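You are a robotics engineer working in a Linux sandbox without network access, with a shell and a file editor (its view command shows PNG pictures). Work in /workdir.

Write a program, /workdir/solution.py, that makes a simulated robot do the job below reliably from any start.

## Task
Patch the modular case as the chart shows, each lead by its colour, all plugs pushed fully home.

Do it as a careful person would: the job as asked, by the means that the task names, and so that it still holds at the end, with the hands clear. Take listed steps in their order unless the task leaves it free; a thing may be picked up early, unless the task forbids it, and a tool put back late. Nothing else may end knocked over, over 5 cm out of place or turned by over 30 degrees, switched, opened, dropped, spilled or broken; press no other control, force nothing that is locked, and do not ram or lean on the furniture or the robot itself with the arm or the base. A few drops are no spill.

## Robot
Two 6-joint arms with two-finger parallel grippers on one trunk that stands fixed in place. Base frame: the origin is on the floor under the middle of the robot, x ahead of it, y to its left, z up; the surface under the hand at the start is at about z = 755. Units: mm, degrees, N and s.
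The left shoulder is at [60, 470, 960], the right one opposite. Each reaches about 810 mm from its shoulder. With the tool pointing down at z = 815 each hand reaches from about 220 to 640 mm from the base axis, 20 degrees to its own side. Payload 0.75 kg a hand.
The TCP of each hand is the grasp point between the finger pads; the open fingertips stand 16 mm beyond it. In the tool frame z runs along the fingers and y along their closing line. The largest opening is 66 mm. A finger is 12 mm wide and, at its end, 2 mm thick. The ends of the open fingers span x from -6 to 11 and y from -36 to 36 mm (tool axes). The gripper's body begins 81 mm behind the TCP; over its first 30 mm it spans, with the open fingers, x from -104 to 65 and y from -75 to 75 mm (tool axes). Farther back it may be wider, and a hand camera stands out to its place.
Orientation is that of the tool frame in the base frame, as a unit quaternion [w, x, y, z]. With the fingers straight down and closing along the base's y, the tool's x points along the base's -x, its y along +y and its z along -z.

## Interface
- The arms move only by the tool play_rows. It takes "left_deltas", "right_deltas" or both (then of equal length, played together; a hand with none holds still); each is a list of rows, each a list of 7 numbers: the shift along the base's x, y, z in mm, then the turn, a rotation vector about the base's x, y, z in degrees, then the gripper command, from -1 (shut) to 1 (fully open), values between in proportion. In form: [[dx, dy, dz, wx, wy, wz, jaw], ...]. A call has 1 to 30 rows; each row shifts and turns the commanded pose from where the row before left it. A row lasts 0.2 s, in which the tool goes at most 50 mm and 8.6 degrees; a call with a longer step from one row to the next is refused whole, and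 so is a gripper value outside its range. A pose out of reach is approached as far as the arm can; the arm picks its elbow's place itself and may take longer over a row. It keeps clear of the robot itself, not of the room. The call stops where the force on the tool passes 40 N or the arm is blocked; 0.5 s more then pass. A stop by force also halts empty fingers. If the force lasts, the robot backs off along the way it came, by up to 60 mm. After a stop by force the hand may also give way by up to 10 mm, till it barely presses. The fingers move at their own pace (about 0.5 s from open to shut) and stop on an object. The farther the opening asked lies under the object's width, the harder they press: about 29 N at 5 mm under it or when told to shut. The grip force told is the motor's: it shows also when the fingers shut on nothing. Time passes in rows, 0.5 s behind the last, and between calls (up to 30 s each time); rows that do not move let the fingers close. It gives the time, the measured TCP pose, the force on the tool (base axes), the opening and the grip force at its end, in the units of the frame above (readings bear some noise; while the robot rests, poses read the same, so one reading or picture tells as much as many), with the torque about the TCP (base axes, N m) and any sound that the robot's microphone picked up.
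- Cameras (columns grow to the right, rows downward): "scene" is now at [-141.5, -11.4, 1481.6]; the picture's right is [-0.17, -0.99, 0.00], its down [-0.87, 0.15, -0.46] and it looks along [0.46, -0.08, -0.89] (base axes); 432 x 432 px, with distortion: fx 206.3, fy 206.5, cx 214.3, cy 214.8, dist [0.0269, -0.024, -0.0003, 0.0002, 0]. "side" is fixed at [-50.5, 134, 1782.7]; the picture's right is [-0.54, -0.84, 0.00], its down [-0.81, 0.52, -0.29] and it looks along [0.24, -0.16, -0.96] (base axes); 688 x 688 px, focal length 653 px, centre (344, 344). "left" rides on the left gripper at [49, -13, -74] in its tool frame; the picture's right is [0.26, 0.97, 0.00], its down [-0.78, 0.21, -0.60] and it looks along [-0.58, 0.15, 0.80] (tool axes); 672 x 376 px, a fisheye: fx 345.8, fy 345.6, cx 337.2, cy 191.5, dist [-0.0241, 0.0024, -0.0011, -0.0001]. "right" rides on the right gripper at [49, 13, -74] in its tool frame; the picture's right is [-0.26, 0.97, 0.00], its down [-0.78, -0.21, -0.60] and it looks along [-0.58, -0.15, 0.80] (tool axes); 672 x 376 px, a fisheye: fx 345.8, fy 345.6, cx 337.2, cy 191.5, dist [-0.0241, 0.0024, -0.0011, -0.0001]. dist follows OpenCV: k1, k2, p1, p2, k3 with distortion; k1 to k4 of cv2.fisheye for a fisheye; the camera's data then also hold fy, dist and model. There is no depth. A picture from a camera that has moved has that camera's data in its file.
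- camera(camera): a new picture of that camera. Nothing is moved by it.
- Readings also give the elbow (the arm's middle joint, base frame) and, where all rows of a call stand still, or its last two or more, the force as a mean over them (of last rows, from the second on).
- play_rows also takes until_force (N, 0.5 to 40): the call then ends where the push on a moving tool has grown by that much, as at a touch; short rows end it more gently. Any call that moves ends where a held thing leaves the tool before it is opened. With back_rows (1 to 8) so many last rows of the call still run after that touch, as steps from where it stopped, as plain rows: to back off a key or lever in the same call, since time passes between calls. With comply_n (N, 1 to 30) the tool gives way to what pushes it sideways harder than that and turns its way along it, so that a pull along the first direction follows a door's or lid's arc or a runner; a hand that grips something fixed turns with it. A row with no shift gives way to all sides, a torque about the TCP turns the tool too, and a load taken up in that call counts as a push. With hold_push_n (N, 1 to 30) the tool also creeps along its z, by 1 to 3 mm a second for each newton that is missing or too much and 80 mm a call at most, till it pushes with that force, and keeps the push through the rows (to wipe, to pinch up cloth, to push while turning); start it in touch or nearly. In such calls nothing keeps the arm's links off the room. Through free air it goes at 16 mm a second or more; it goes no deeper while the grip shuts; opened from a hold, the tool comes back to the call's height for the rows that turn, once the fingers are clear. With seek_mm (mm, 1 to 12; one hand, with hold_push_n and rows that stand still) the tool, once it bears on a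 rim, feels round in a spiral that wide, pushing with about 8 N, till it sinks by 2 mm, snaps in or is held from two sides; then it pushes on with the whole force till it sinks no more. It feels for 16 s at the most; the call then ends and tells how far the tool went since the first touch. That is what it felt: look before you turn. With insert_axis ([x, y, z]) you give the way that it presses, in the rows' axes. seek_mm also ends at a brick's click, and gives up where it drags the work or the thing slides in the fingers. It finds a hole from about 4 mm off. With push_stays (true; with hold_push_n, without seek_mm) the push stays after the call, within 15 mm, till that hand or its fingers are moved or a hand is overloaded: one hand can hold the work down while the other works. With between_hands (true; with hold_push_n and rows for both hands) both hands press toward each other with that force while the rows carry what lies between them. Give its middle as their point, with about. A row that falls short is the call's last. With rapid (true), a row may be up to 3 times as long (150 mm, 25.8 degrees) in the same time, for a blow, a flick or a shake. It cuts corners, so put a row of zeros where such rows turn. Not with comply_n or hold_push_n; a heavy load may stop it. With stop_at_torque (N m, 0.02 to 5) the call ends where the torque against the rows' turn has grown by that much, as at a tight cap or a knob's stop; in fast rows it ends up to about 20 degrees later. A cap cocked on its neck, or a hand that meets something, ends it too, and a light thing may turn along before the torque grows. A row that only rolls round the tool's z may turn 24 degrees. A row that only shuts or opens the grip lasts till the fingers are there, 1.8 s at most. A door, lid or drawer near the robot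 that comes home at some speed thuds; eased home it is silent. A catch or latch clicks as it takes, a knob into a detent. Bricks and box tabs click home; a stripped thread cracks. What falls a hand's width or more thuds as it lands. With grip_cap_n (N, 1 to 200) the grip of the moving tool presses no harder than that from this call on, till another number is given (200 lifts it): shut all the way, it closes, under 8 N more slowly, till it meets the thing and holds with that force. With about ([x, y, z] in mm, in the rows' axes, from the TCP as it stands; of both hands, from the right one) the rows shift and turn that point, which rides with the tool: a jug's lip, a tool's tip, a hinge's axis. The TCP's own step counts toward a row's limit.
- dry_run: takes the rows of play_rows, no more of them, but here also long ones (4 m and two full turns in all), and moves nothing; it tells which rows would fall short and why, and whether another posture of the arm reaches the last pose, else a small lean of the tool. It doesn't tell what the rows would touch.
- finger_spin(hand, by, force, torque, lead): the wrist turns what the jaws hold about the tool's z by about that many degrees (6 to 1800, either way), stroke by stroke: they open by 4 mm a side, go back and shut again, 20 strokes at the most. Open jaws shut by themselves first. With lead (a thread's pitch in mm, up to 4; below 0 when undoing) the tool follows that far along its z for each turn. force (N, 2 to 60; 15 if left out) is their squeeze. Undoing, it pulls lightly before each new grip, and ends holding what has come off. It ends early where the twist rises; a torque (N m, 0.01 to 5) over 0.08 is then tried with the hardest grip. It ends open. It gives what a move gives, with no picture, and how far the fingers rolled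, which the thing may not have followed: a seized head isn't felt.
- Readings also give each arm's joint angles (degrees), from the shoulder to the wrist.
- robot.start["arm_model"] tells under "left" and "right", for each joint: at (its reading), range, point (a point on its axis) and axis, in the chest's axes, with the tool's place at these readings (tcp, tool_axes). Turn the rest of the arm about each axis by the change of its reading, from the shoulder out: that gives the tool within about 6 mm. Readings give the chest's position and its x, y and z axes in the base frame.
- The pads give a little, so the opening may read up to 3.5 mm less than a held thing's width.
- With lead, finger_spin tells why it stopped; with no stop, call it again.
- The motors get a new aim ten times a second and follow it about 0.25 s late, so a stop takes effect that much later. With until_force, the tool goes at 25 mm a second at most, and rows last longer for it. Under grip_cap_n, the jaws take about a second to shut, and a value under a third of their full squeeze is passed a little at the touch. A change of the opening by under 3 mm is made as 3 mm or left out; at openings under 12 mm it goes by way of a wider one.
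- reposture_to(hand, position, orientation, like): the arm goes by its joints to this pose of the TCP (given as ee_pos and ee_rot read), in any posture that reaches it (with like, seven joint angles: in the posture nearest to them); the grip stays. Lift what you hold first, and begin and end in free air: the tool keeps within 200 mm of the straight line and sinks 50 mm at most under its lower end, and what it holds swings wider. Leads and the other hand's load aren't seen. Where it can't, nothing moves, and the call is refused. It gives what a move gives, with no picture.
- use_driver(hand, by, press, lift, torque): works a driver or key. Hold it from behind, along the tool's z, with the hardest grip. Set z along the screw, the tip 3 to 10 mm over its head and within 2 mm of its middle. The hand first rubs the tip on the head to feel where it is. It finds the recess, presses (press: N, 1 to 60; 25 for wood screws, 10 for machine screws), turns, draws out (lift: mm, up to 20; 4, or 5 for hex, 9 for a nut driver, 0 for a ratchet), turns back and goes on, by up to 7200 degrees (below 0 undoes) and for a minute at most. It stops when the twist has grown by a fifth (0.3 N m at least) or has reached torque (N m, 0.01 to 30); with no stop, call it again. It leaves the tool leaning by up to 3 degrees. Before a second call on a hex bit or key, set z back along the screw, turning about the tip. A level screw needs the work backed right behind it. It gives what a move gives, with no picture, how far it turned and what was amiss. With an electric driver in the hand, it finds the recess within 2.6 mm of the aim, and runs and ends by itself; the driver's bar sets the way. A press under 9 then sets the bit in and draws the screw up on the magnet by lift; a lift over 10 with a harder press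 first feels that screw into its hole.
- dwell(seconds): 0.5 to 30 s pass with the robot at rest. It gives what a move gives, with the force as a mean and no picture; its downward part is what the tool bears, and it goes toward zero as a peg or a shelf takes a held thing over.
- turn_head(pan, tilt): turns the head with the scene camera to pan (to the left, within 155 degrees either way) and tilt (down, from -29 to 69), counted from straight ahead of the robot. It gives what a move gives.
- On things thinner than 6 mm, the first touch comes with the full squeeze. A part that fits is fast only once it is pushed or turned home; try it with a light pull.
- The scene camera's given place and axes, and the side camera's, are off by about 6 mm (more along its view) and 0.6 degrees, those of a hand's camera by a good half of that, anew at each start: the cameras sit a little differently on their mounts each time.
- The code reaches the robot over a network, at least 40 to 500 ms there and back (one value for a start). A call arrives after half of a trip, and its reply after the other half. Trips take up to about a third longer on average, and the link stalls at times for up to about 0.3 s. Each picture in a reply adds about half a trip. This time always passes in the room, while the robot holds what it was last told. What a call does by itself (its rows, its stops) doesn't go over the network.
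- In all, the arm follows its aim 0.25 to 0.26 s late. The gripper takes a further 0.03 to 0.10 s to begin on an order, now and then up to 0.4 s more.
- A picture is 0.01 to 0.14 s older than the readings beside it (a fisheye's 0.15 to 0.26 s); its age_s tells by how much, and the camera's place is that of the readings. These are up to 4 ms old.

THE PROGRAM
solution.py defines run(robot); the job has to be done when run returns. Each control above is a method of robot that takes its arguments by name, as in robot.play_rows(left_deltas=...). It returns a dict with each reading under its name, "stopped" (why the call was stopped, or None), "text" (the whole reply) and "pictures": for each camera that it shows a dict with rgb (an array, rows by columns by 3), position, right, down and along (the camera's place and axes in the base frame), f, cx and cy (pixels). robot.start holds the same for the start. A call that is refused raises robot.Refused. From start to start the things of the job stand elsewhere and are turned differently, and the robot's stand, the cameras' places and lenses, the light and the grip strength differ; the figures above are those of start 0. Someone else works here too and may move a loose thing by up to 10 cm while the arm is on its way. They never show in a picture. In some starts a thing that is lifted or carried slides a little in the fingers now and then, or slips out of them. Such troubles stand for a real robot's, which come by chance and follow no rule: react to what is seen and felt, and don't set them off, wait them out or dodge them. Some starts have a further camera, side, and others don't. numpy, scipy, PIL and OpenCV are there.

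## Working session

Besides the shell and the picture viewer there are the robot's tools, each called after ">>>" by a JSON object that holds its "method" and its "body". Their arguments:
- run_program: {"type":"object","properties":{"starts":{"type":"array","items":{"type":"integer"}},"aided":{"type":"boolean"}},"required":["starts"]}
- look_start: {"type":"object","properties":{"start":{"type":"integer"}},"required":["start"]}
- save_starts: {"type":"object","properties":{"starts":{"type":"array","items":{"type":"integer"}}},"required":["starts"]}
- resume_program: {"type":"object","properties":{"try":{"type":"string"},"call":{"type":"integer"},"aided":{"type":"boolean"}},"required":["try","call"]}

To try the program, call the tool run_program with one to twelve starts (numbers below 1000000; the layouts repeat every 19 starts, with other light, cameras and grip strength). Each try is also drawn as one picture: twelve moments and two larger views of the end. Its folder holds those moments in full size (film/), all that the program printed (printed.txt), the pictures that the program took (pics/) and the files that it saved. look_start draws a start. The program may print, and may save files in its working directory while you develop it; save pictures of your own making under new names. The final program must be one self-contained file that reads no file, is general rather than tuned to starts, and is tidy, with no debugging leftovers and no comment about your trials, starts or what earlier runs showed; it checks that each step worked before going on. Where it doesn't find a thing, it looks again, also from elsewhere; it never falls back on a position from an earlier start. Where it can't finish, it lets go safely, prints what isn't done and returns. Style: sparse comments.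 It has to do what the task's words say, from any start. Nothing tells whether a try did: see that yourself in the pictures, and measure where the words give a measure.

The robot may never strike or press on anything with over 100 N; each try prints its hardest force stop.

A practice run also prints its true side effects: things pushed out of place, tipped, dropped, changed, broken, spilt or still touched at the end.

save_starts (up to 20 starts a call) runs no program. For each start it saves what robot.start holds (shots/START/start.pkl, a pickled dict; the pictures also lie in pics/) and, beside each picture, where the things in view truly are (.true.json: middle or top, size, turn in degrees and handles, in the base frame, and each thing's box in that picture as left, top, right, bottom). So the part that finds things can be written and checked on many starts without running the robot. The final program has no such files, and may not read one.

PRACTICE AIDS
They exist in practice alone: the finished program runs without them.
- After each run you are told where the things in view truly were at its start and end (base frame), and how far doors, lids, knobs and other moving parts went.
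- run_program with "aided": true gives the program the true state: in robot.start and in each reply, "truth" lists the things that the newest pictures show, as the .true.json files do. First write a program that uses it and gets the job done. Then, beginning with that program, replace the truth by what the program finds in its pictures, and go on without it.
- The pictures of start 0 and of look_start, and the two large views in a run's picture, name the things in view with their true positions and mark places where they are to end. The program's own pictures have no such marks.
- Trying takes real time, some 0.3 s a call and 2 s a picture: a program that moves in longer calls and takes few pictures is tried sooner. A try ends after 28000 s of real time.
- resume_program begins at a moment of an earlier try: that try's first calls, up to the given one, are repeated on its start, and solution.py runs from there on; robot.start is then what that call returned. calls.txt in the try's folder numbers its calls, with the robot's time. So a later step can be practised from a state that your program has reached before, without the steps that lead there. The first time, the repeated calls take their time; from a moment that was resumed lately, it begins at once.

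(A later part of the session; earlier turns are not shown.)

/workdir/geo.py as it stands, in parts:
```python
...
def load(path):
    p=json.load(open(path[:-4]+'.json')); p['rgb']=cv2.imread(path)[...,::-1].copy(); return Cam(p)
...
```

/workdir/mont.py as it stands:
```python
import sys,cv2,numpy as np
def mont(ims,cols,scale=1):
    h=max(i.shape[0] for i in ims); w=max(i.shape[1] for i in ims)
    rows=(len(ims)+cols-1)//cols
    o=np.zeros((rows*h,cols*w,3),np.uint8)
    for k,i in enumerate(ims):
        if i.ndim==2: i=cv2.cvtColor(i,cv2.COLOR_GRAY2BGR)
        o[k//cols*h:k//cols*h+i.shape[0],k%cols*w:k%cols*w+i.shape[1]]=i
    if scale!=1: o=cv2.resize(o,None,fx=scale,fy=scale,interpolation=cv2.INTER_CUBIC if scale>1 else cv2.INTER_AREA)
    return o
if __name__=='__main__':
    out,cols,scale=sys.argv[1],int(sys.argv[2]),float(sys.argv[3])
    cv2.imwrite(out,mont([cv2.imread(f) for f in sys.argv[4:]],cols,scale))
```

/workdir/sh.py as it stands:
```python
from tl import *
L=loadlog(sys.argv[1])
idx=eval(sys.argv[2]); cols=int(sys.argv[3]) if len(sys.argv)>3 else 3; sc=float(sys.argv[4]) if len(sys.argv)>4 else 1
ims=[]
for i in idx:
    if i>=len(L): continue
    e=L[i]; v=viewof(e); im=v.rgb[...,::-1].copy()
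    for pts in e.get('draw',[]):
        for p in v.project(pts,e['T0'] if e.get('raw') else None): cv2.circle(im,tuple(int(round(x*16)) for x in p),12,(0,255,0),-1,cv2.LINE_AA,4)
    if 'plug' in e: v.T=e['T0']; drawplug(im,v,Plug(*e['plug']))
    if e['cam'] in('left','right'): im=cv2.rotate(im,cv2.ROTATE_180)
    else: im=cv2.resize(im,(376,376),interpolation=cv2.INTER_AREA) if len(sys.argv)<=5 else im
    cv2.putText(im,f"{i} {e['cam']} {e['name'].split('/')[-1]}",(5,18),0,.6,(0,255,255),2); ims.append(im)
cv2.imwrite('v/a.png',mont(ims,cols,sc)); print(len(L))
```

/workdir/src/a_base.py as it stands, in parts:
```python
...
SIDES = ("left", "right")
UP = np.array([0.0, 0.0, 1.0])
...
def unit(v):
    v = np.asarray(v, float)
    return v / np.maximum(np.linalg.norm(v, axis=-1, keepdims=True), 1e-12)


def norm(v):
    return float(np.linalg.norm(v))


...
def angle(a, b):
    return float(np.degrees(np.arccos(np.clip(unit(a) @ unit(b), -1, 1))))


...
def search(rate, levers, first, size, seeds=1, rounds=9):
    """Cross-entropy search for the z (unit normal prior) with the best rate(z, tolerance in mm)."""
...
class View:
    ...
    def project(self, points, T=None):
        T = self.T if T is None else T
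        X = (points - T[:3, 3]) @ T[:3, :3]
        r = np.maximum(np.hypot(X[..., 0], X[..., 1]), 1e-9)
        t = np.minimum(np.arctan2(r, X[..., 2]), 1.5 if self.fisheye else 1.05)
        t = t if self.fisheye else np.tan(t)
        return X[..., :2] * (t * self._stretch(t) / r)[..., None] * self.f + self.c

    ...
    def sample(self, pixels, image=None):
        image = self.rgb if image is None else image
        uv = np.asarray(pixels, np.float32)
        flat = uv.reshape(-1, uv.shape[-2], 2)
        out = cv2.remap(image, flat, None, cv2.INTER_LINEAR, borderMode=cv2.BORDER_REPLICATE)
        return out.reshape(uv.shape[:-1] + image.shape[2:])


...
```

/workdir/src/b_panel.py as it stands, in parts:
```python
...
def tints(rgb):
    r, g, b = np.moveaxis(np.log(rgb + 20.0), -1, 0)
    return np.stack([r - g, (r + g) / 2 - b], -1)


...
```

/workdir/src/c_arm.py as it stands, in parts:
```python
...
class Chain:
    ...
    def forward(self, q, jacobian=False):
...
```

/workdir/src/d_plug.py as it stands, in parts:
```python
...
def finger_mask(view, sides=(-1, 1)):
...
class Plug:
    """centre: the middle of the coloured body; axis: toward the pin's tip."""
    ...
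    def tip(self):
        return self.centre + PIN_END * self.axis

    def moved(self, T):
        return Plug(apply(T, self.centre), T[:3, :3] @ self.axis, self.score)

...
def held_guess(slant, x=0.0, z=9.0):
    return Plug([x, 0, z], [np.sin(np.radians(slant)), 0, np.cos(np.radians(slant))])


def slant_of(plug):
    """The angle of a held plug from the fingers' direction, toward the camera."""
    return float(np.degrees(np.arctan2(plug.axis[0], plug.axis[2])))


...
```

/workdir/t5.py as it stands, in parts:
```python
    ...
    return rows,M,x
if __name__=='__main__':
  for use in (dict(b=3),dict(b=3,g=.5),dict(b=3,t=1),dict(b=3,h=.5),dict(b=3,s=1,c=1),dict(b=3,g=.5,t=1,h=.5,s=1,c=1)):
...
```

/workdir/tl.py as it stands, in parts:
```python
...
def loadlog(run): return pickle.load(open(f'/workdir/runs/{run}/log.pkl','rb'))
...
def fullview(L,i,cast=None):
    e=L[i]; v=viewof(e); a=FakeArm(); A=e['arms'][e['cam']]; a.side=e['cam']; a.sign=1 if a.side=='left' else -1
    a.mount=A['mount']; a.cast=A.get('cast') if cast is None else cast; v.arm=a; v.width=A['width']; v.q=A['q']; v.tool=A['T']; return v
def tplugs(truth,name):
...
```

View /workdir/v/a.png

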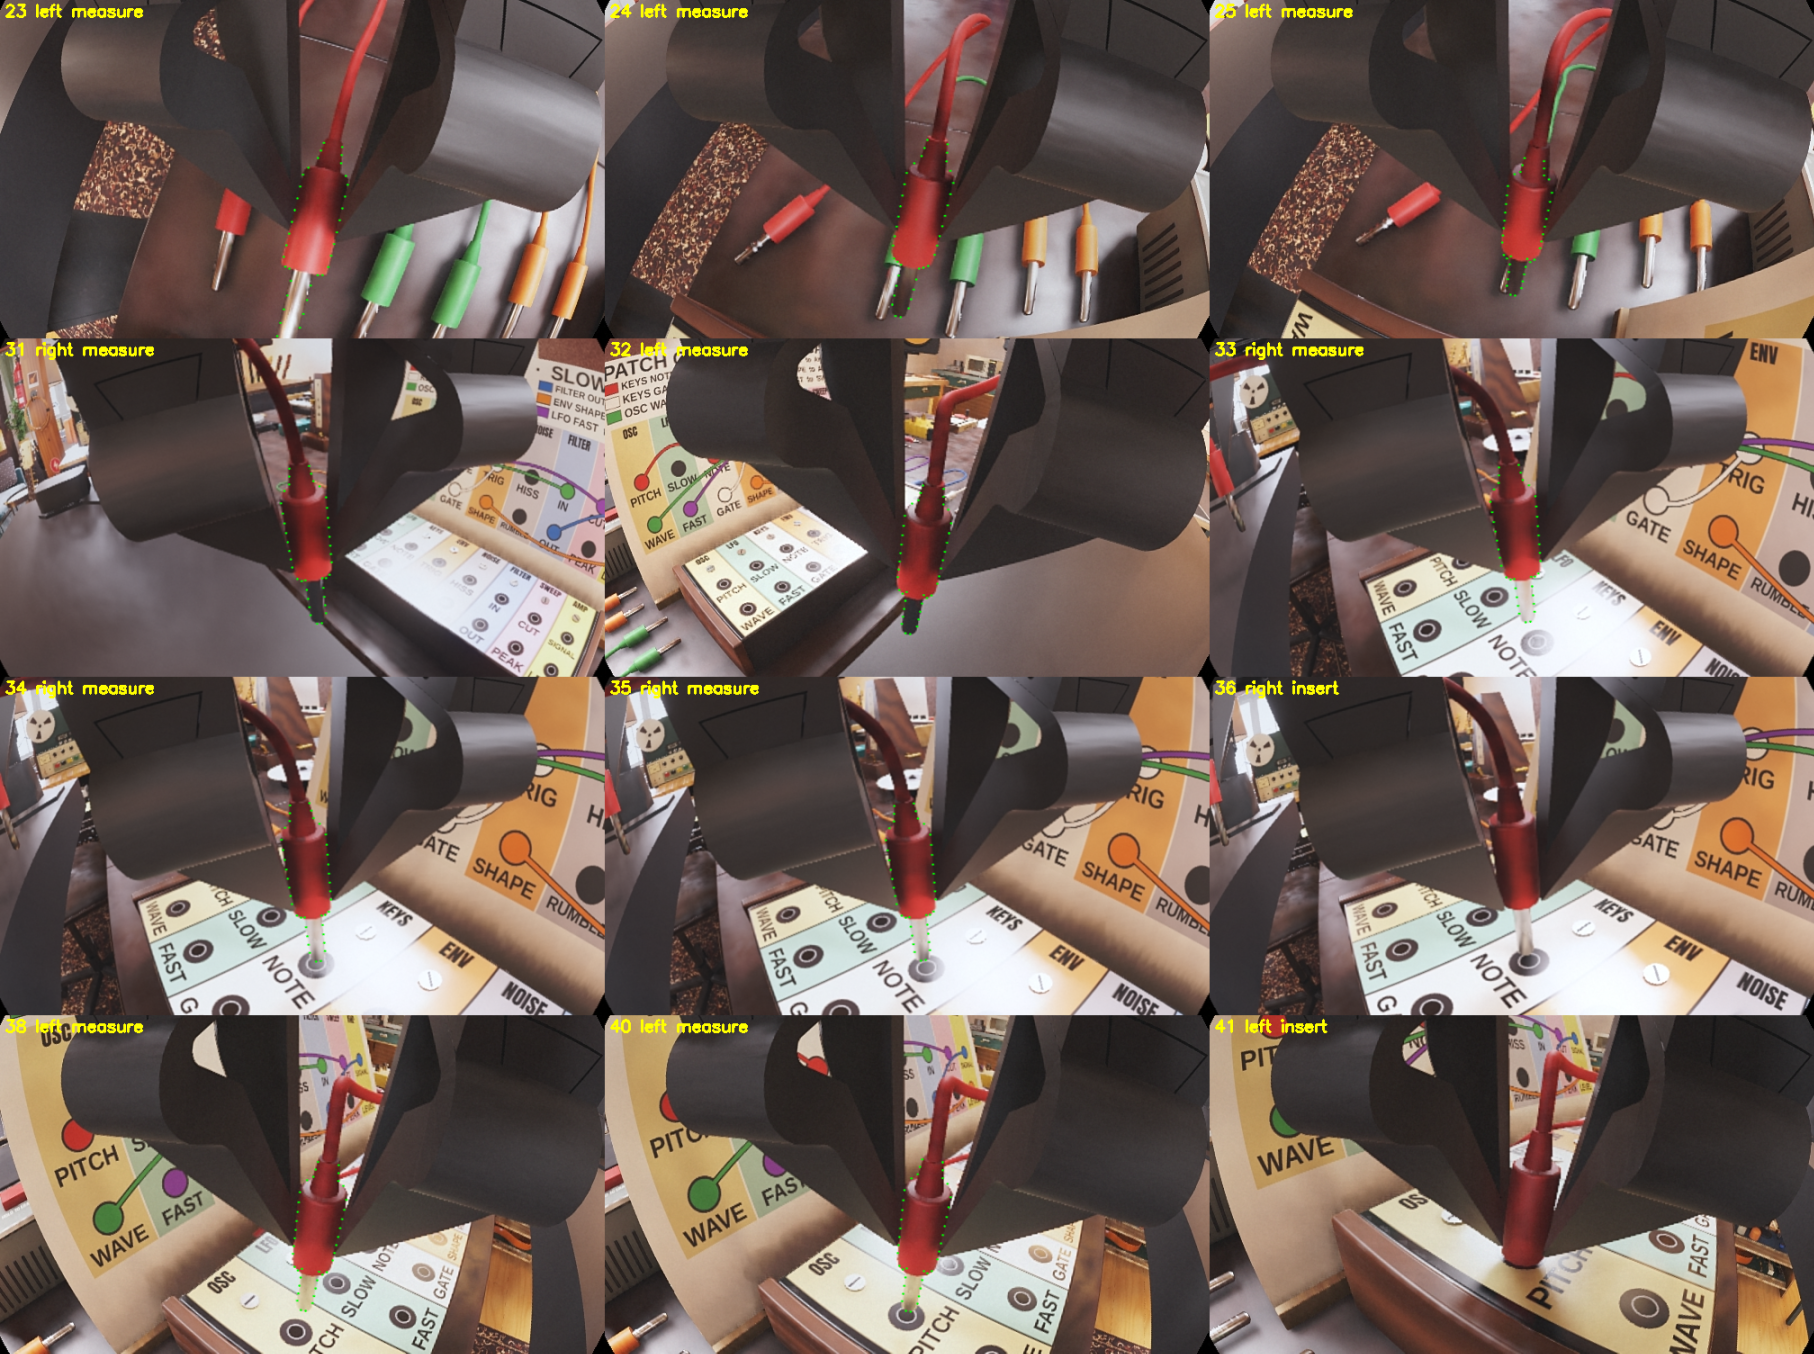

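```bash
cd /workdir; python3 sh.py 012_start0 "[47,48,49,56,57,58,59,61,62,64,66,67]" 3 0.9; cp v/a.png v/b.png
cat > t12.py <<'E'
from tl import *
L=loadlog('012_start0')
ims=[]
for i in (34,35,36,39,40,41):
    v=fullview(L,i); im=v.rgb[...,::-1].copy()
    im=cv2.rotate(im,cv2.ROTATE_180)[200:376,260:440]
    ims.append(cv2.resize(im,None,fx=3,fy=3,interpolation=cv2.INTER_CUBIC))
    print(i,tplugs(L[i]['truth'],'red'),v.tool[:3,3])
cv2.imwrite('v/a.png',mont(ims,3,1))
E
python3 t12.py
```

```text
70
34 [(array([328.,   8., 848.]), array([ 0.  ,  0.03, -1.  ]), 1), (array([187., 153., 896.]), None, 6)] [331.24   3.18 865.32]
35 [(array([327.,   9., 850.]), array([ 0.  ,  0.06, -1.  ]), 3), (array([187., 153., 896.]), None, 6)] [329.77   3.67 866.57]
36 [(array([329.,  11., 842.]), array([ 0.03,  0.09, -1.  ]), 7), (array([187., 154., 896.]), None, 6)] [331.88   5.89 854.08]
39 [(array([399.,  27., 785.]), array([ 0.19,  0.87, -0.46]), 63), (array([327.,  92., 849.]), array([ 0.  , -0.03, -1.  ]), 2)] [328.88  95.48 873.92]
40 [(array([399.,  27., 785.]), array([ 0.19,  0.87, -0.46]), 63), (array([328.,  93., 850.]), array([ 0.03, -0.03, -1.  ]), 3)] [329.29  96.49 875.06]
41 [(array([399.,  28., 785.]), array([ 0.15,  0.88, -0.45]), 63), (array([329.,  90., 812.]), array([ 0.03,  0.03, -1.  ]), 1)] [331.68  92.28 829.71]
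```

View /workdir/v/a.png

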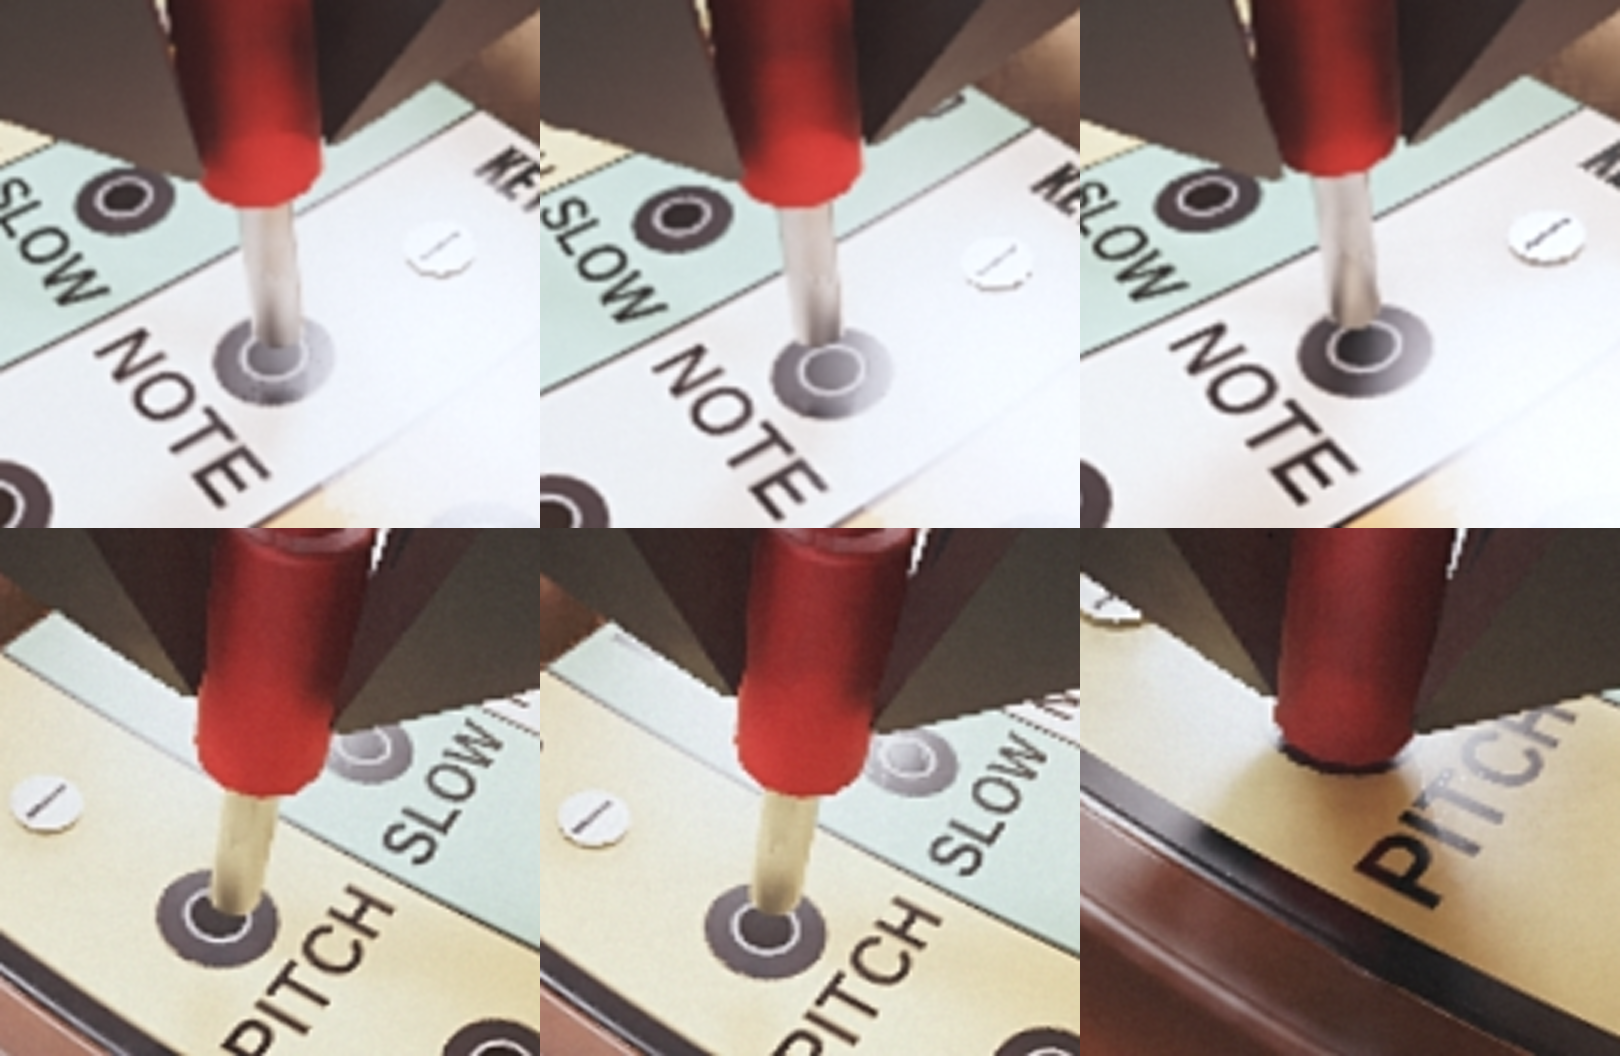

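View /workdir/v/b.png

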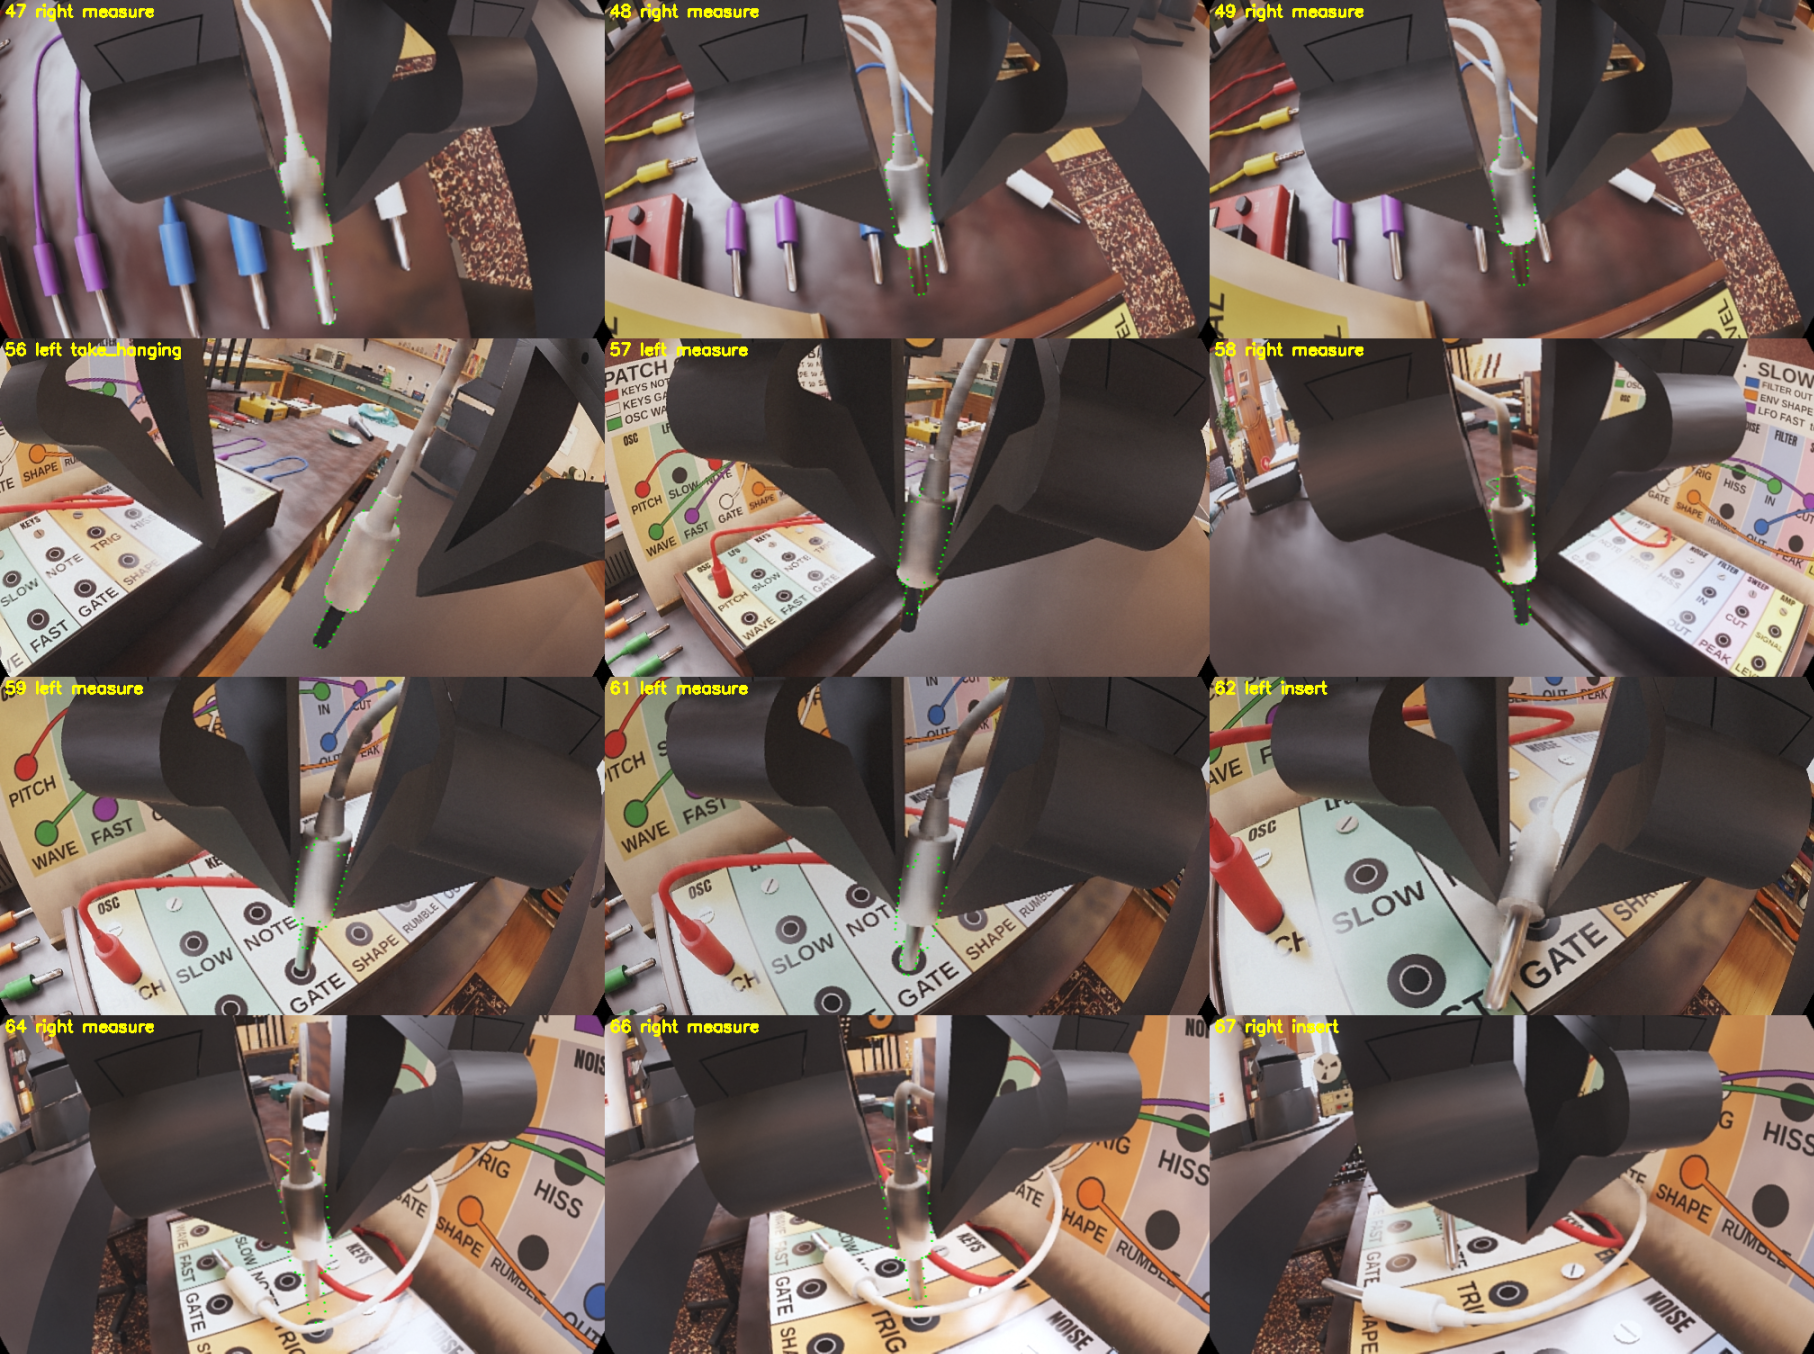

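```bash
cd /workdir; cat > t12.py <<'E'
from tl import *
L=loadlog('012_start0')
ims=[]
for i in (24,25,32,38,48,57,58,59,64,66):
    v=fullview(L,i); im=v.rgb[...,::-1].copy()
    im=cv2.rotate(im,cv2.ROTATE_180)[130:350,285:405]
    im=(255*(im/255.)**0.75).astype(np.uint8)
    ims.append(cv2.resize(im,None,fx=3,fy=3,interpolation=cv2.INTER_CUBIC))
cv2.imwrite('v/a.png',mont(ims,5,1))
E
python3 t12.py; cat t10.py
```

```text
from tl import *
st=pickle.load(open('shots/0/start.pkl','rb')); CH={s:Chain(st,s) for s in SIDES}
ims=[]
for s,name,wb in ((0,'blue',[0,.03]),(18,'white',[.1,.21])):
    L=loadlog(f'009_start{s}'); K=loadlog(f'011_start{s}')[-1]['arms']
    for i,al in ((7,65),(8,65),(9,35),(10,35),(11,35),(18,35),(23,28),(24,35),(25,28),(26,35)):
        v=fullview(L,i,np.array(wb)); side=v.arm.side; v.arm.mount=v.T=K[side]['mount']
        if v.width<8: continue
        t0=time.time(); p=held_plug(v,name,held_guess(al),7); dt=time.time()-t0; p2=held_plug(v,name,held_guess(al),7)
        w=p.moved(CH[side].forward(v.q+K[side]['bias'])); tr=tplugs(L[i]['truth'],name); c,d,tilt=min(tr,key=lambda k:norm(k[0]-w.centre))
        print(s,i,side,f'{p.score:.2f} {p2.score:.2f} a={slant_of(p):.1f} {slant_of(p2):.1f}',p.centre,'tipdiff',p.tip-p2.tip,'tilt',round(angle(w.axis,-UP),1),tilt,'err',w.centre+10*w.axis-c,None if d is None else round(angle(d,w.axis),1),f'{dt:.1f}s')
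        im=v.rgb[...,::-1].copy(); im=(255*(im/255.)**.7).astype(np.uint8); drawplug(im,v,p)
        ims.append(cv2.resize(cv2.rotate(im,cv2.ROTATE_180)[76:,280:390],None,fx=1.5,fy=1.5,interpolation=cv2.INTER_CUBIC))
cv2.imwrite('v/a.png',mont(ims,10,1))
```

View /workdir/v/a.png

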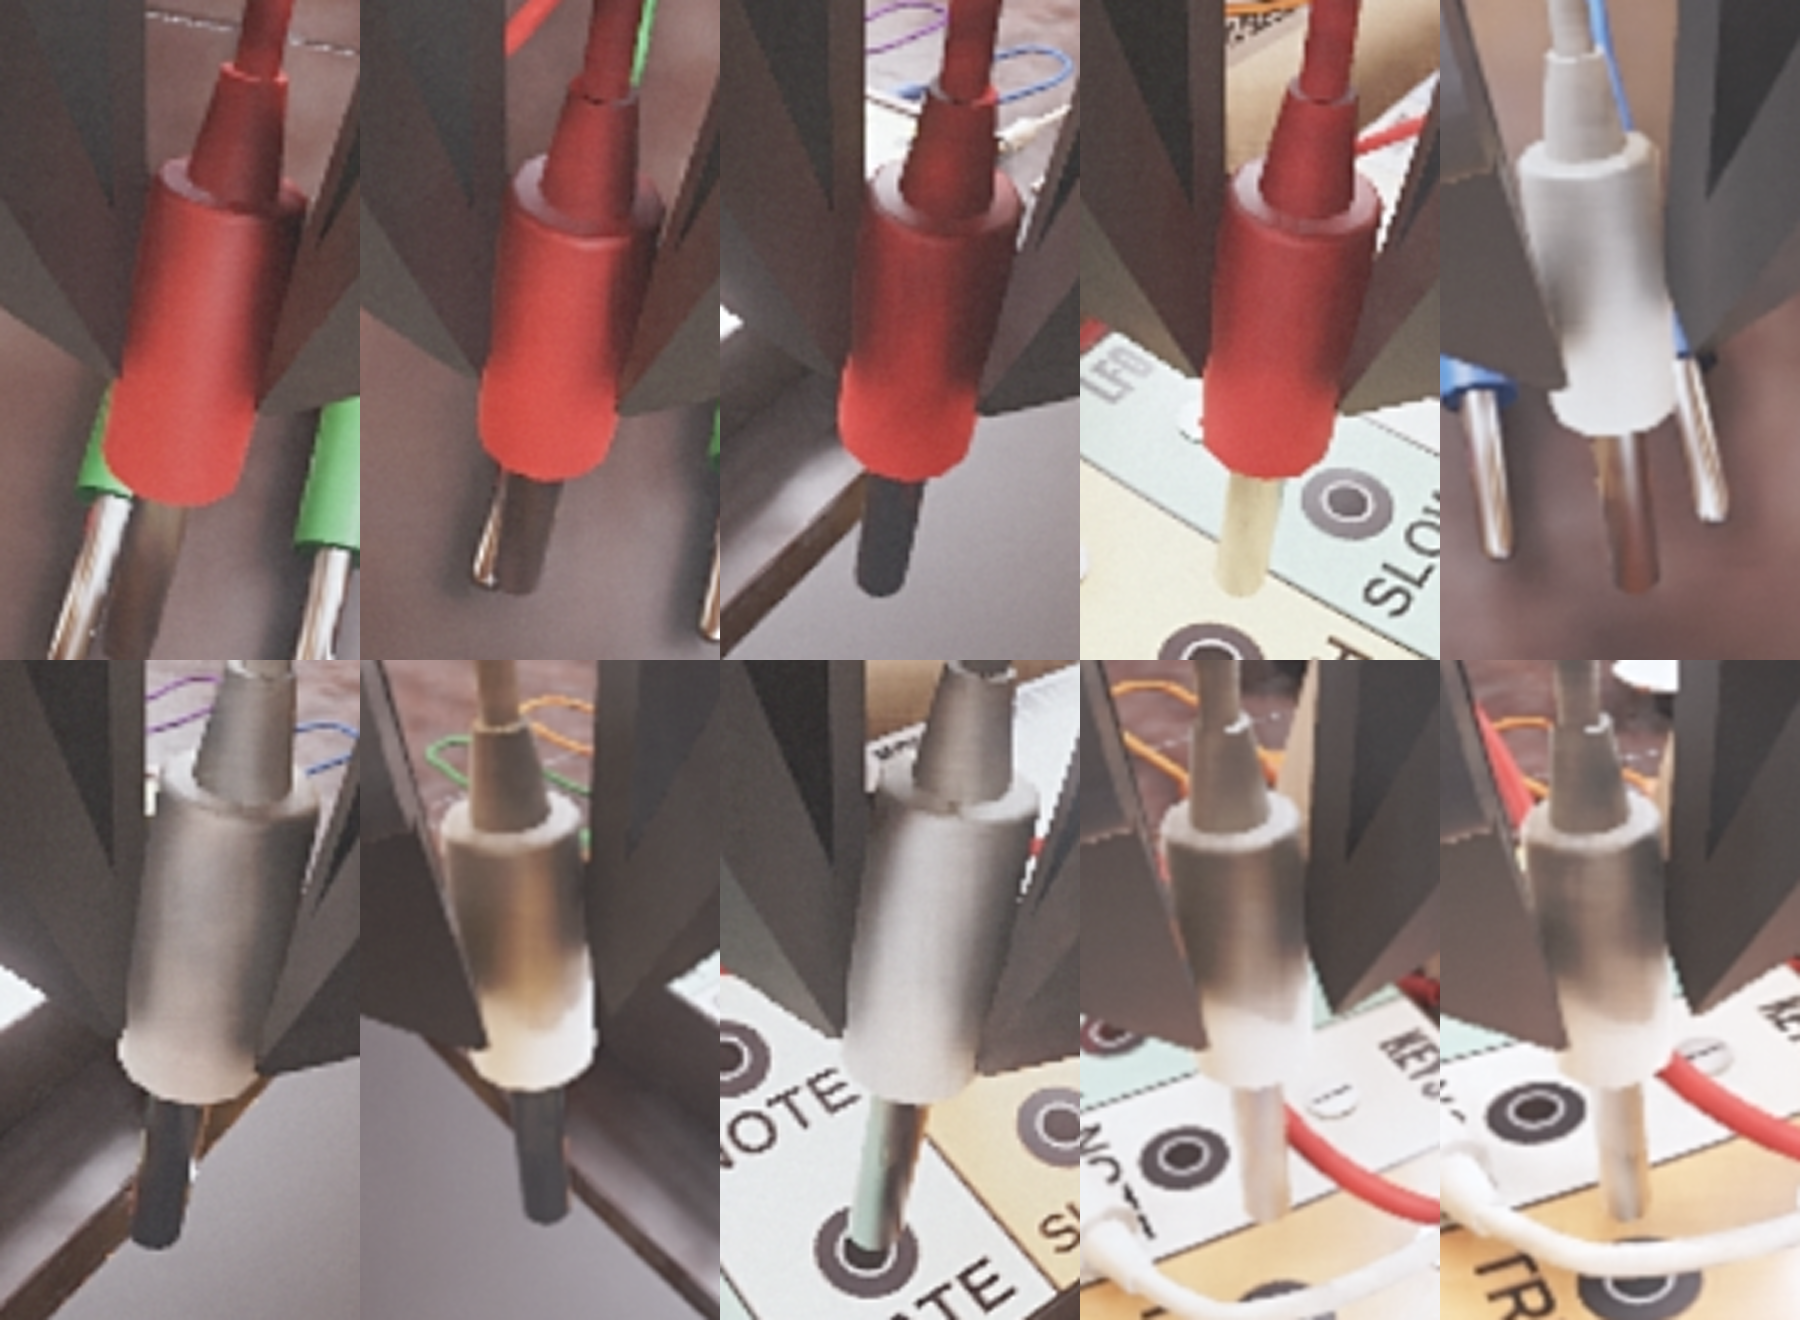

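```bash
cd /workdir; cat > t12.py <<'E'
from tl import *
L=loadlog('012_start0')
for i in (23,24,36,59):
    for t in L[i]['truth']:
        if t['name'].startswith('red modular p' if i<50 else 'white modular p'): print(i,t)
print([t for t in L[36]['truth'] if t['name']=='red modular lead'])
print([t for t in L[36]['truth'] if 'case' in t['name'] or 'jack' in t['name'] or 'socket' in t['name']][:3])
print(sorted(set(t['name'] for t in L[36]['truth'])))
E
python3 t12.py; cat runs/012_start12/printed.txt | cut -c1-200 | tail -8; cat runs/012_start0/calls.txt | sed -n 140,144p | cut -c1-300
```

```text
23 {'name': 'red modular plug', 'centre': [269.0, 193.0, 762.0], 'size': [14.0, 14.0, 70.0], 'yaw': -172.0, 'tilt': 90, 'foot_top_z': [753.0, 771.0]}
23 {'name': 'red modular plug', 'centre': [309.0, 198.0, 805.0], 'size': [14.0, 14.0, 70.0], 'yaw': -165.0, 'tilt': 90, 'foot_top_z': [798.0, 812.0]}
24 {'name': 'red modular plug', 'centre': [268.0, 186.0, 763.0], 'size': [14.0, 14.0, 70.0], 'yaw': 153.0, 'tilt': 82, 'foot_top_z': [748.0, 777.0]}
24 {'name': 'red modular plug', 'centre': [354.0, 174.0, 828.0], 'size': [14.0, 14.0, 70.0], 'yaw': -76.0, 'tilt': 33, 'foot_top_z': [794.0, 861.0]}
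36 {'name': 'red modular plug', 'centre': [329.0, 11.0, 842.0], 'size': [14.0, 14.0, 70.0], 'yaw': -38.0, 'tilt': 7, 'foot_top_z': [806.0, 878.0]}
36 {'name': 'red modular plug', 'centre': [187.0, 154.0, 896.0], 'size': [14.0, 14.0, 70.0], 'yaw': 127.0, 'tilt': 6, 'foot_top_z': [860.0, 931.0]}
59 {'name': 'white modular plug', 'centre': [283.0, 13.0, 875.0], 'size': [14.0, 14.0, 70.0], 'yaw': -119.0, 'tilt': 14, 'foot_top_z': [839.0, 911.0]}
59 {'name': 'white modular plug', 'centre': [188.0, -131.0, 892.0], 'size': [14.0, 14.0, 70.0], 'yaw': 54.0, 'tilt': 2, 'foot_top_z': [857.0, 927.0]}
[{'name': 'red modular lead', 'centre': [239.0, 61.0, 932.0], 'corners': [[185.0, 158.0, 943.0], [185.0, 157.0, 938.0], [326.0, 7.0, 889.0], [328.0, 8.0, 875.0]], 'top_z': 950.0}]
[]
['blue modular lead', 'blue modular plug', 'green modular lead', 'green modular plug', 'orange modular lead', 'orange modular plug', 'purple modular lead', 'red modular lead', 'red modular plug', 'white modular lead', 'white modular plug']
{'green': [(0, 0), (1, 5)], 'purple': [(0, 1), (1, 6)], 'white': [(0, 2), (1, 3)], 'orange': [(0, 3), (0, 7)], 'blue': [(0, 5), (1, 7)], 'red': [(1, 0), (1, 2)]} [395.4  12.4 805.9]
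{'green': ['[0.75 c=[444.3 286.4 761.9] ax=[-0.13, -0.99, 0.0]]', '[0.74 c=[479.7 281.7 761.9] ax=[-0.13, -0.99, 0.0]]'], 'orange': ['[0.72 c=[548.  270.9 762. ] ax=[0.01, -1.0, 0.0]]', '[0.71 c=[512.
#82 t=157.2 p22 touch [ 6.   5.8  8.   0.7 -1.3 -0.1]
#87 t=162.9 p23 held r 0.36 slant 45.0 c=[-13.8  -0.6  23.6] tip=[18.  -0.2 55.4] w=0.0 | T err=[ 2.9  0.4 25.9] tilt 70.9/90 dir 19.4
SETBACK the plug is not in the fingers
wall 166.87634778022766
140 196.7 s dwell
141 196.8 s camera
142 216.0 s play_rows
143 217.1 s dwell
144 217.1 s camera
```

```bash
cd /workdir; cat > held.py <<'E'
from tl import *
st=pickle.load(open('shots/0/start.pkl','rb')); CH={s:Chain(st,s) for s in SIDES}
def dataset():
    D=[]
    for s,name,wb in ((0,'blue',[0,.03]),(18,'white',[.1,.21])):
        L=loadlog(f'009_start{s}'); K=loadlog(f'011_start{s}')[-1]['arms']
        for i,al in ((7,65),(8,65),(9,35),(10,35),(11,35),(18,35),(23,28),(24,35),(25,28),(26,35)):
            v=fullview(L,i,np.array(wb)); side=v.arm.side; v.arm.mount=v.T=K[side]['mount']
            if v.width<8: continue
            v.tool=CH[side].forward(v.q+K[side]['bias']); D.append(dict(id=f'9.{s}.{i}',v=v,colour=name,guess=held_guess(al,0,12),truth=L[i]['truth']))
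    L=loadlog('012_start0')
    for i,e in enumerate(L):
        if 'inhand' in e:
            v=fullview(L,i); v.T=v.arm.mount; al=63 if i in(23,47) else 33 if i in (24,48) else 26
            D.append(dict(id=f'12.0.{i}',v=v,colour=e['colour'],guess=held_guess(al,0,12),truth=e['truth']))
    return D
def compare(d,p):
    w=p.moved(d['v'].tool); c,dr,tilt=min(tplugs(d['truth'],d['colour']),key=lambda k:norm(k[0]-w.centre))
    return f"{d['id']:9s} {d['v'].arm.side[0]} {p.score:.2f} a={slant_of(p):5.1f} c={p.centre.round(1)} tip={p.tip.round(1)} tilt {angle(w.axis,-UP):.1f}/{tilt} err {(w.centre+10*w.axis-c).round(1)}"
E
cat > t13.py <<'E'
from held import *
SH=dict(cone_top=(-25,2.9),cone_base=(-15,4.3),rear=(-14.7,6.8),front=(14.7,6.8),tip=(44.5,2.9))
def table(S):
    rows=[]
    def arc(t,r,phis,w): rows.extend((t,r,np.radians(f),0,w) for f in phis)
    def side(ts,rs,w): rows.extend((t,r,np.radians(f),1,w) for t,r in zip(ts,rs) for f in(-90,90))
    arc(*S['cone_top'],(-40,0,40),1)
    arc(*S['cone_base'],(-50,-17,17,50),1)
    arc(*S['rear'],(-130,-110,-60,-40,-20,0,20,40,60,110,130),1)
    arc(*S['front'],np.linspace(-66,66,10),1.3)
    arc(*S['tip'],(-50,-17,17,50),2)
    side(np.linspace(-24,-18,4),np.interp(np.linspace(-24,-18,4),*zip(S['cone_top'],S['cone_base'])),.7)
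    side(np.linspace(-12,12,7),[7]*7,.5)
    side(np.linspace(25,42,6),[3.15]*6,.6)
    return np.array(rows).T
def edge_maps(view,eps=0.012):
    rgb=view.rgb.astype(np.float32); image=np.dstack([np.log(rgb.mean(2)+30),tints(rgb)*.8]).astype(np.float32)
    x,y=np.meshgrid(np.arange(-5,6),np.arange(-5,6)); maps=[]
    for a in np.arange(12)*np.pi/12:
        u,w=x*np.cos(a)+y*np.sin(a),y*np.cos(a)-x*np.sin(a)
        k=u*np.exp(-u**2/2/.9**2-w**2/2/2.2**2); k/=(k*u).sum()
        maps.append(np.linalg.norm(cv2.filter2D(image,-1,k),axis=2))
    maps=np.array(maps); level=cv2.GaussianBlur(maps.max(0),(0,0),2.5)
    return np.minimum(maps/(level+eps),2.0)/2
def points_of(T,eye,C,A):
    t,r,f=T[:3,:,None]
    e1=eye-C; e1=unit(e1-A*(e1*A).sum(1,keepdims=True)); e2=np.cross(A,e1)
    return C[:,None]+t*A[:,None]+r*np.cos(f)*e1[:,None]+r*np.sin(f)*e2[:,None]
def fit(views,guess,place=5,degrees=10,S=SH,maps=None,**eff):
    T=table(S); v=views[0]
    M=np.mean([edge_maps(v) for v in views],0) if maps is None else maps
    free=1-finger_mask(v,(-v.arm.sign,)); M=M*free+0.25*(1-free)
    M[:,[0,-1]]=.25
    H=M.shape[1]; stack={}
    def level(k):
        if k not in stack: stack[k]=np.concatenate([cv2.GaussianBlur(cv2.dilate(m,np.ones((k,k),np.uint8)),(0,0),k/3) if k>1 else m for m in M.astype(np.float32)])
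        return stack[k]
    pitch=np.cross([0,1,0],guess.axis)*np.radians(degrees)
    spread=np.array([[place,0,0,0,0,0],[0,0,place,0,0,0],[0,.5,0,0,0,0],[0,0,0,*pitch],[0,0,0,0,.015,0]])
    levers=np.hypot(np.linalg.norm(spread[:,:3],axis=1),15*np.linalg.norm(spread[:,3:],axis=1))
    def rate(z,tol):
        C,A=guess.centre+z@spread[:,:3],unit(guess.axis+z@spread[:,3:])
        uv=v.project(points_of(T,v.eye,C,A))
        c,a=C.mean(0,keepdims=True),unit(A.mean(0,keepdims=True))
        T2=T.copy(); T2[0]+=T[3]*.1; T2[2]+=(1-T[3])*.01
        d=(v.project(points_of(T2,v.eye,c,a))-v.project(points_of(T,v.eye,c,a)))[0]
        k=np.round(np.arctan2(d[:,0],-d[:,1])/np.pi*12)%12
        uv[...,1]=np.clip(uv[...,1],0,H-1)+k*H
        return v.sample(uv,level(1 if tol<.5 else 3))@T[4]/T[4].sum()
    s,z=search(rate,levers,**(dict(first=10000,size=200,seeds=4,rounds=10)|eff))
    return Plug(guess.centre+z@spread[:,:3],guess.axis+z@spread[:,3:],s)
def show(D,P,S=SH):
    ims=[]
    for d,p in zip(D,P):
        v=d['v']; im=(255*(v.rgb[...,::-1]/255.)**.75).astype(np.uint8); im=cv2.resize(im,None,fx=2,fy=2,interpolation=cv2.INTER_CUBIC)
        for u in v.project(points_of(table(S),v.eye,p.centre[None],p.axis[None]))[0]: cv2.circle(im,tuple(int(round((2*x+.5)*16)) for x in u),12,(0,255,0),-1,cv2.LINE_AA,4)
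        im=cv2.rotate(im,cv2.ROTATE_180)[230:,590:780].copy(); cv2.putText(im,d['id'],(2,14),0,.5,(0,255,255),1); ims.append(im)
    cv2.imwrite('v/a.png',mont(ims,10,1))
if __name__=='__main__':
    D=dataset(); P=[]; t0=time.time()
    for d in D:
        p=fit([d['v']],d['guess']); P.append(p); print(compare(d,p))
    print((time.time()-t0)/len(D)); show(D[-30:],P[-30:])
E
python3 t13.py
```

```text
9.0.7     r 0.47 a= 66.6 c=[ 8.3  0.2 13.4] tip=[49.6 -0.4 31.3] tilt 91.3/90 err [ 2.6 -0.7  1.4]
9.0.8     r 0.53 a= 64.7 c=[ 7.8 -0.1 14.5] tip=[48.4 -0.6 33.8] tilt 55.2/56 err [ 2.8 -1.3 -0.2]
9.0.9     r 0.52 a= 34.9 c=[ 7.3  0.4 13.8] tip=[33.1 -0.5 50.6] tilt 36.8/42 err [ 2.1 -1.1  0.5]
9.0.10    r 0.59 a= 37.2 c=[ 6.9  0.3 14. ] tip=[34.1 -0.2 49.8] tilt 39.7/42 err [ 2.6 -0.5  0.5]
9.0.11    r 0.51 a= 45.2 c=[ 6.  -0.  15.9] tip=[37.9  0.5 47.6] tilt 47.1/42 err [ 2.7 -1.  -0.3]
9.0.18    r 0.53 a= 39.0 c=[ 6.4  0.1 14.2] tip=[34.7 -0.2 49.1] tilt 14.9/16 err [ 5.3 -1.3  2.1]
9.0.23    l 0.60 a= 22.4 c=[16.9  0.9  8.4] tip=[34.   3.3 50. ] tilt 12.4/12 err [ 3.6 -0.2 -0.2]
9.0.24    r 0.53 a= 38.0 c=[ 7.1  0.3 12.5] tip=[34.8 -0.  47.9] tilt 13.9/16 err [ 4.9 -2.4  3.3]
9.0.25    l 0.58 a= 24.2 c=[16.8  1.   9.4] tip=[35.2  3.5 50.4] tilt 5.2/6 err [ 2.2 -1.1 -0.7]
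9.0.26    r 0.56 a= 43.1 c=[ 6.4  0.1 14.9] tip=[37.1  0.2 47.8] tilt 15.0/13 err [ 4.3 -0.4  1. ]
9.18.7    r 0.44 a= 62.7 c=[-14.8   0.6   8.8] tip=[25.1 -0.9 29.4] tilt 89.5/90 err [-1.3 -1.3  0.4]
9.18.8    r 0.43 a= 63.6 c=[-15.1   0.6   9. ] tip=[25.2 -0.7 29. ] tilt 53.6/54 err [-1.3 -1.1  1. ]
9.18.9    r 0.41 a= 61.2 c=[-13.6   1.    7.8] tip=[25.8  0.2 29.5] tilt 62.8/66 err [-0.4  0.2  1. ]
9.18.10   r 0.41 a= 62.3 c=[-15.5   0.4   9.4] tip=[24.3 -1.2 30.3] tilt 64.5/66 err [-1.4 -1.3 -0.2]
9.18.11   r 0.35 a= 38.4 c=[-4.8 -0.5 -2.4] tip=[23.1 -0.7 32.9] tilt 39.7/66 err [-1.8  6.4  7.8]
9.18.18   r 0.29 a= 42.1 c=[ 9.5  0.6 22. ] tip=[39.7  0.2 55.3] tilt 18.7/42 err [ -4.1 -14.8 -22.9]
9.18.24   r 0.46 a= 63.9 c=[-15.7   0.2  10.2] tip=[24.7 -0.6 30. ] tilt 40.3/42 err [-0.1 -0.1 -0.2]
9.18.26   r 0.36 a= 26.9 c=[ 2.3 -0.7 -7.5] tip=[22.6 -1.3 32.6] tilt 1.1/38 err [ -5.4 -17.4   5.7]
12.0.23   l 0.50 a= 66.1 c=[ 5.3 -0.1 11.9] tip=[46.4 -0.3 30.1] tilt 91.1/90 err [ 4.3 -0.5  3.1]
12.0.24   l 0.56 a= 31.8 c=[ 3.2  0.2 13.6] tip=[26.9  1.4 51.9] tilt 30.9/33 err [ 4.1 -0.5  1.6]
12.0.25   l 0.56 a= 18.0 c=[ 1.9  0.1 14.8] tip=[15.9  0.7 57.5] tilt 18.0/21 err [ 3.7 -1.3  1.9]
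12.0.31   r 0.54 a= 27.6 c=[-0.7 -0.   8.8] tip=[20.1 -0.2 48.7] tilt 1.7/2 err [ 4.   0.6 -0.2]
12.0.32   l 0.60 a= 18.4 c=[ 1.6  0.1 15.5] tip=[15.8  0.4 58.2] tilt 7.9/6 err [ 3.  -1.  -1.9]
12.0.33   r 0.55 a= 23.2 c=[-0.1  0.3  7. ] tip=[17.6 -0.1 48.3] tilt 1.6/0 err [ 4.2 -1.3  0.9]
12.0.34   r 0.57 a= 30.3 c=[-2.1 -0.3 11.2] tip=[20.6  0.6 50.1] tilt 5.5/1 err [ 5.4  0.4 -1.9]
12.0.35   r 0.55 a= 25.1 c=[-0.7  0.1  8.2] tip=[18.4  0.1 49. ] tilt 1.9/3 err [ 4.3 -0.9 -0.5]
12.0.38   l 0.57 a= 19.1 c=[ 1.3  0.1 15.1] tip=[16.   0.3 57.6] tilt 3.0/2 err [ 3.6 -1.5  1.5]
12.0.39   l 0.61 a= 27.0 c=[-1.2  0.6 19.7] tip=[19.2  0.2 59.8] tilt 4.8/2 err [ 4.9 -3.6 -2.8]
12.0.40   l 0.63 a= 29.5 c=[-2.1  0.7 21.8] tip=[20.1  0.2 60.9] tilt 5.9/3 err [ 5.3 -5.2 -4. ]
12.0.47   r 0.52 a= 60.8 c=[-1.5  0.3 15.2] tip=[37.8  1.8 37.1] tilt 86.3/90 err [ 2.1 -0.3  0.5]
12.0.48   r 0.54 a= 30.9 c=[-1.9  0.6 14.8] tip=[21.2  1.6 53.4] tilt 30.7/33 err [ 2.6 -0.5  2. ]
12.0.49   r 0.53 a= 23.3 c=[-1.9  0.6 14.5] tip=[15.9  1.4 55.8] tilt 22.7/25 err [ 3.6 -0.1  2.1]
12.0.57   l 0.57 a= 22.8 c=[-0.6  0.1  9.4] tip=[16.9  0.8 50.9] tilt 3.9/2 err [ 3.5 -1.2 -1.6]
12.0.58   r 0.57 a= 23.1 c=[-1.2  0.8 13.2] tip=[16.4  1.5 54.6] tilt 2.8/1 err [ 2.7 -1.8  3.4]
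12.0.59   l 0.54 a= 28.0 c=[-1.4  0.3  9.5] tip=[19.8  0.8 49.2] tilt 16.6/14 err [ 3.8 -0.7 -0.1]
12.0.60   l 0.50 a= 27.1 c=[-1.2  0.2  9.2] tip=[19.2  0.5 49.3] tilt 20.8/19 err [ 3.3 -0.8  0.2]
12.0.61   l 0.54 a= 27.6 c=[-1.4  0.2  9.5] tip=[19.5  0.4 49.4] tilt 19.4/17 err [ 3.7 -1.  -0.5]
12.0.64   r 0.44 a= 25.0 c=[-2.7  0.2 15.8] tip=[16.3  1.3 56.5] tilt 1.3/1 err [ 4.2 -1.1  0.6]
12.0.65   r 0.47 a= 24.3 c=[-2.7  0.1 15.5] tip=[15.8  1.3 56.5] tilt 7.6/6 err [ 3.3 -1.6  0.5]
12.0.66   r 0.50 a= 29.9 c=[-3.9 -0.3 18.7] tip=[18.4  1.7 57.7] tilt 1.7/6 err [ 4.   0.4 -0.7]
0.2693421721458435
```

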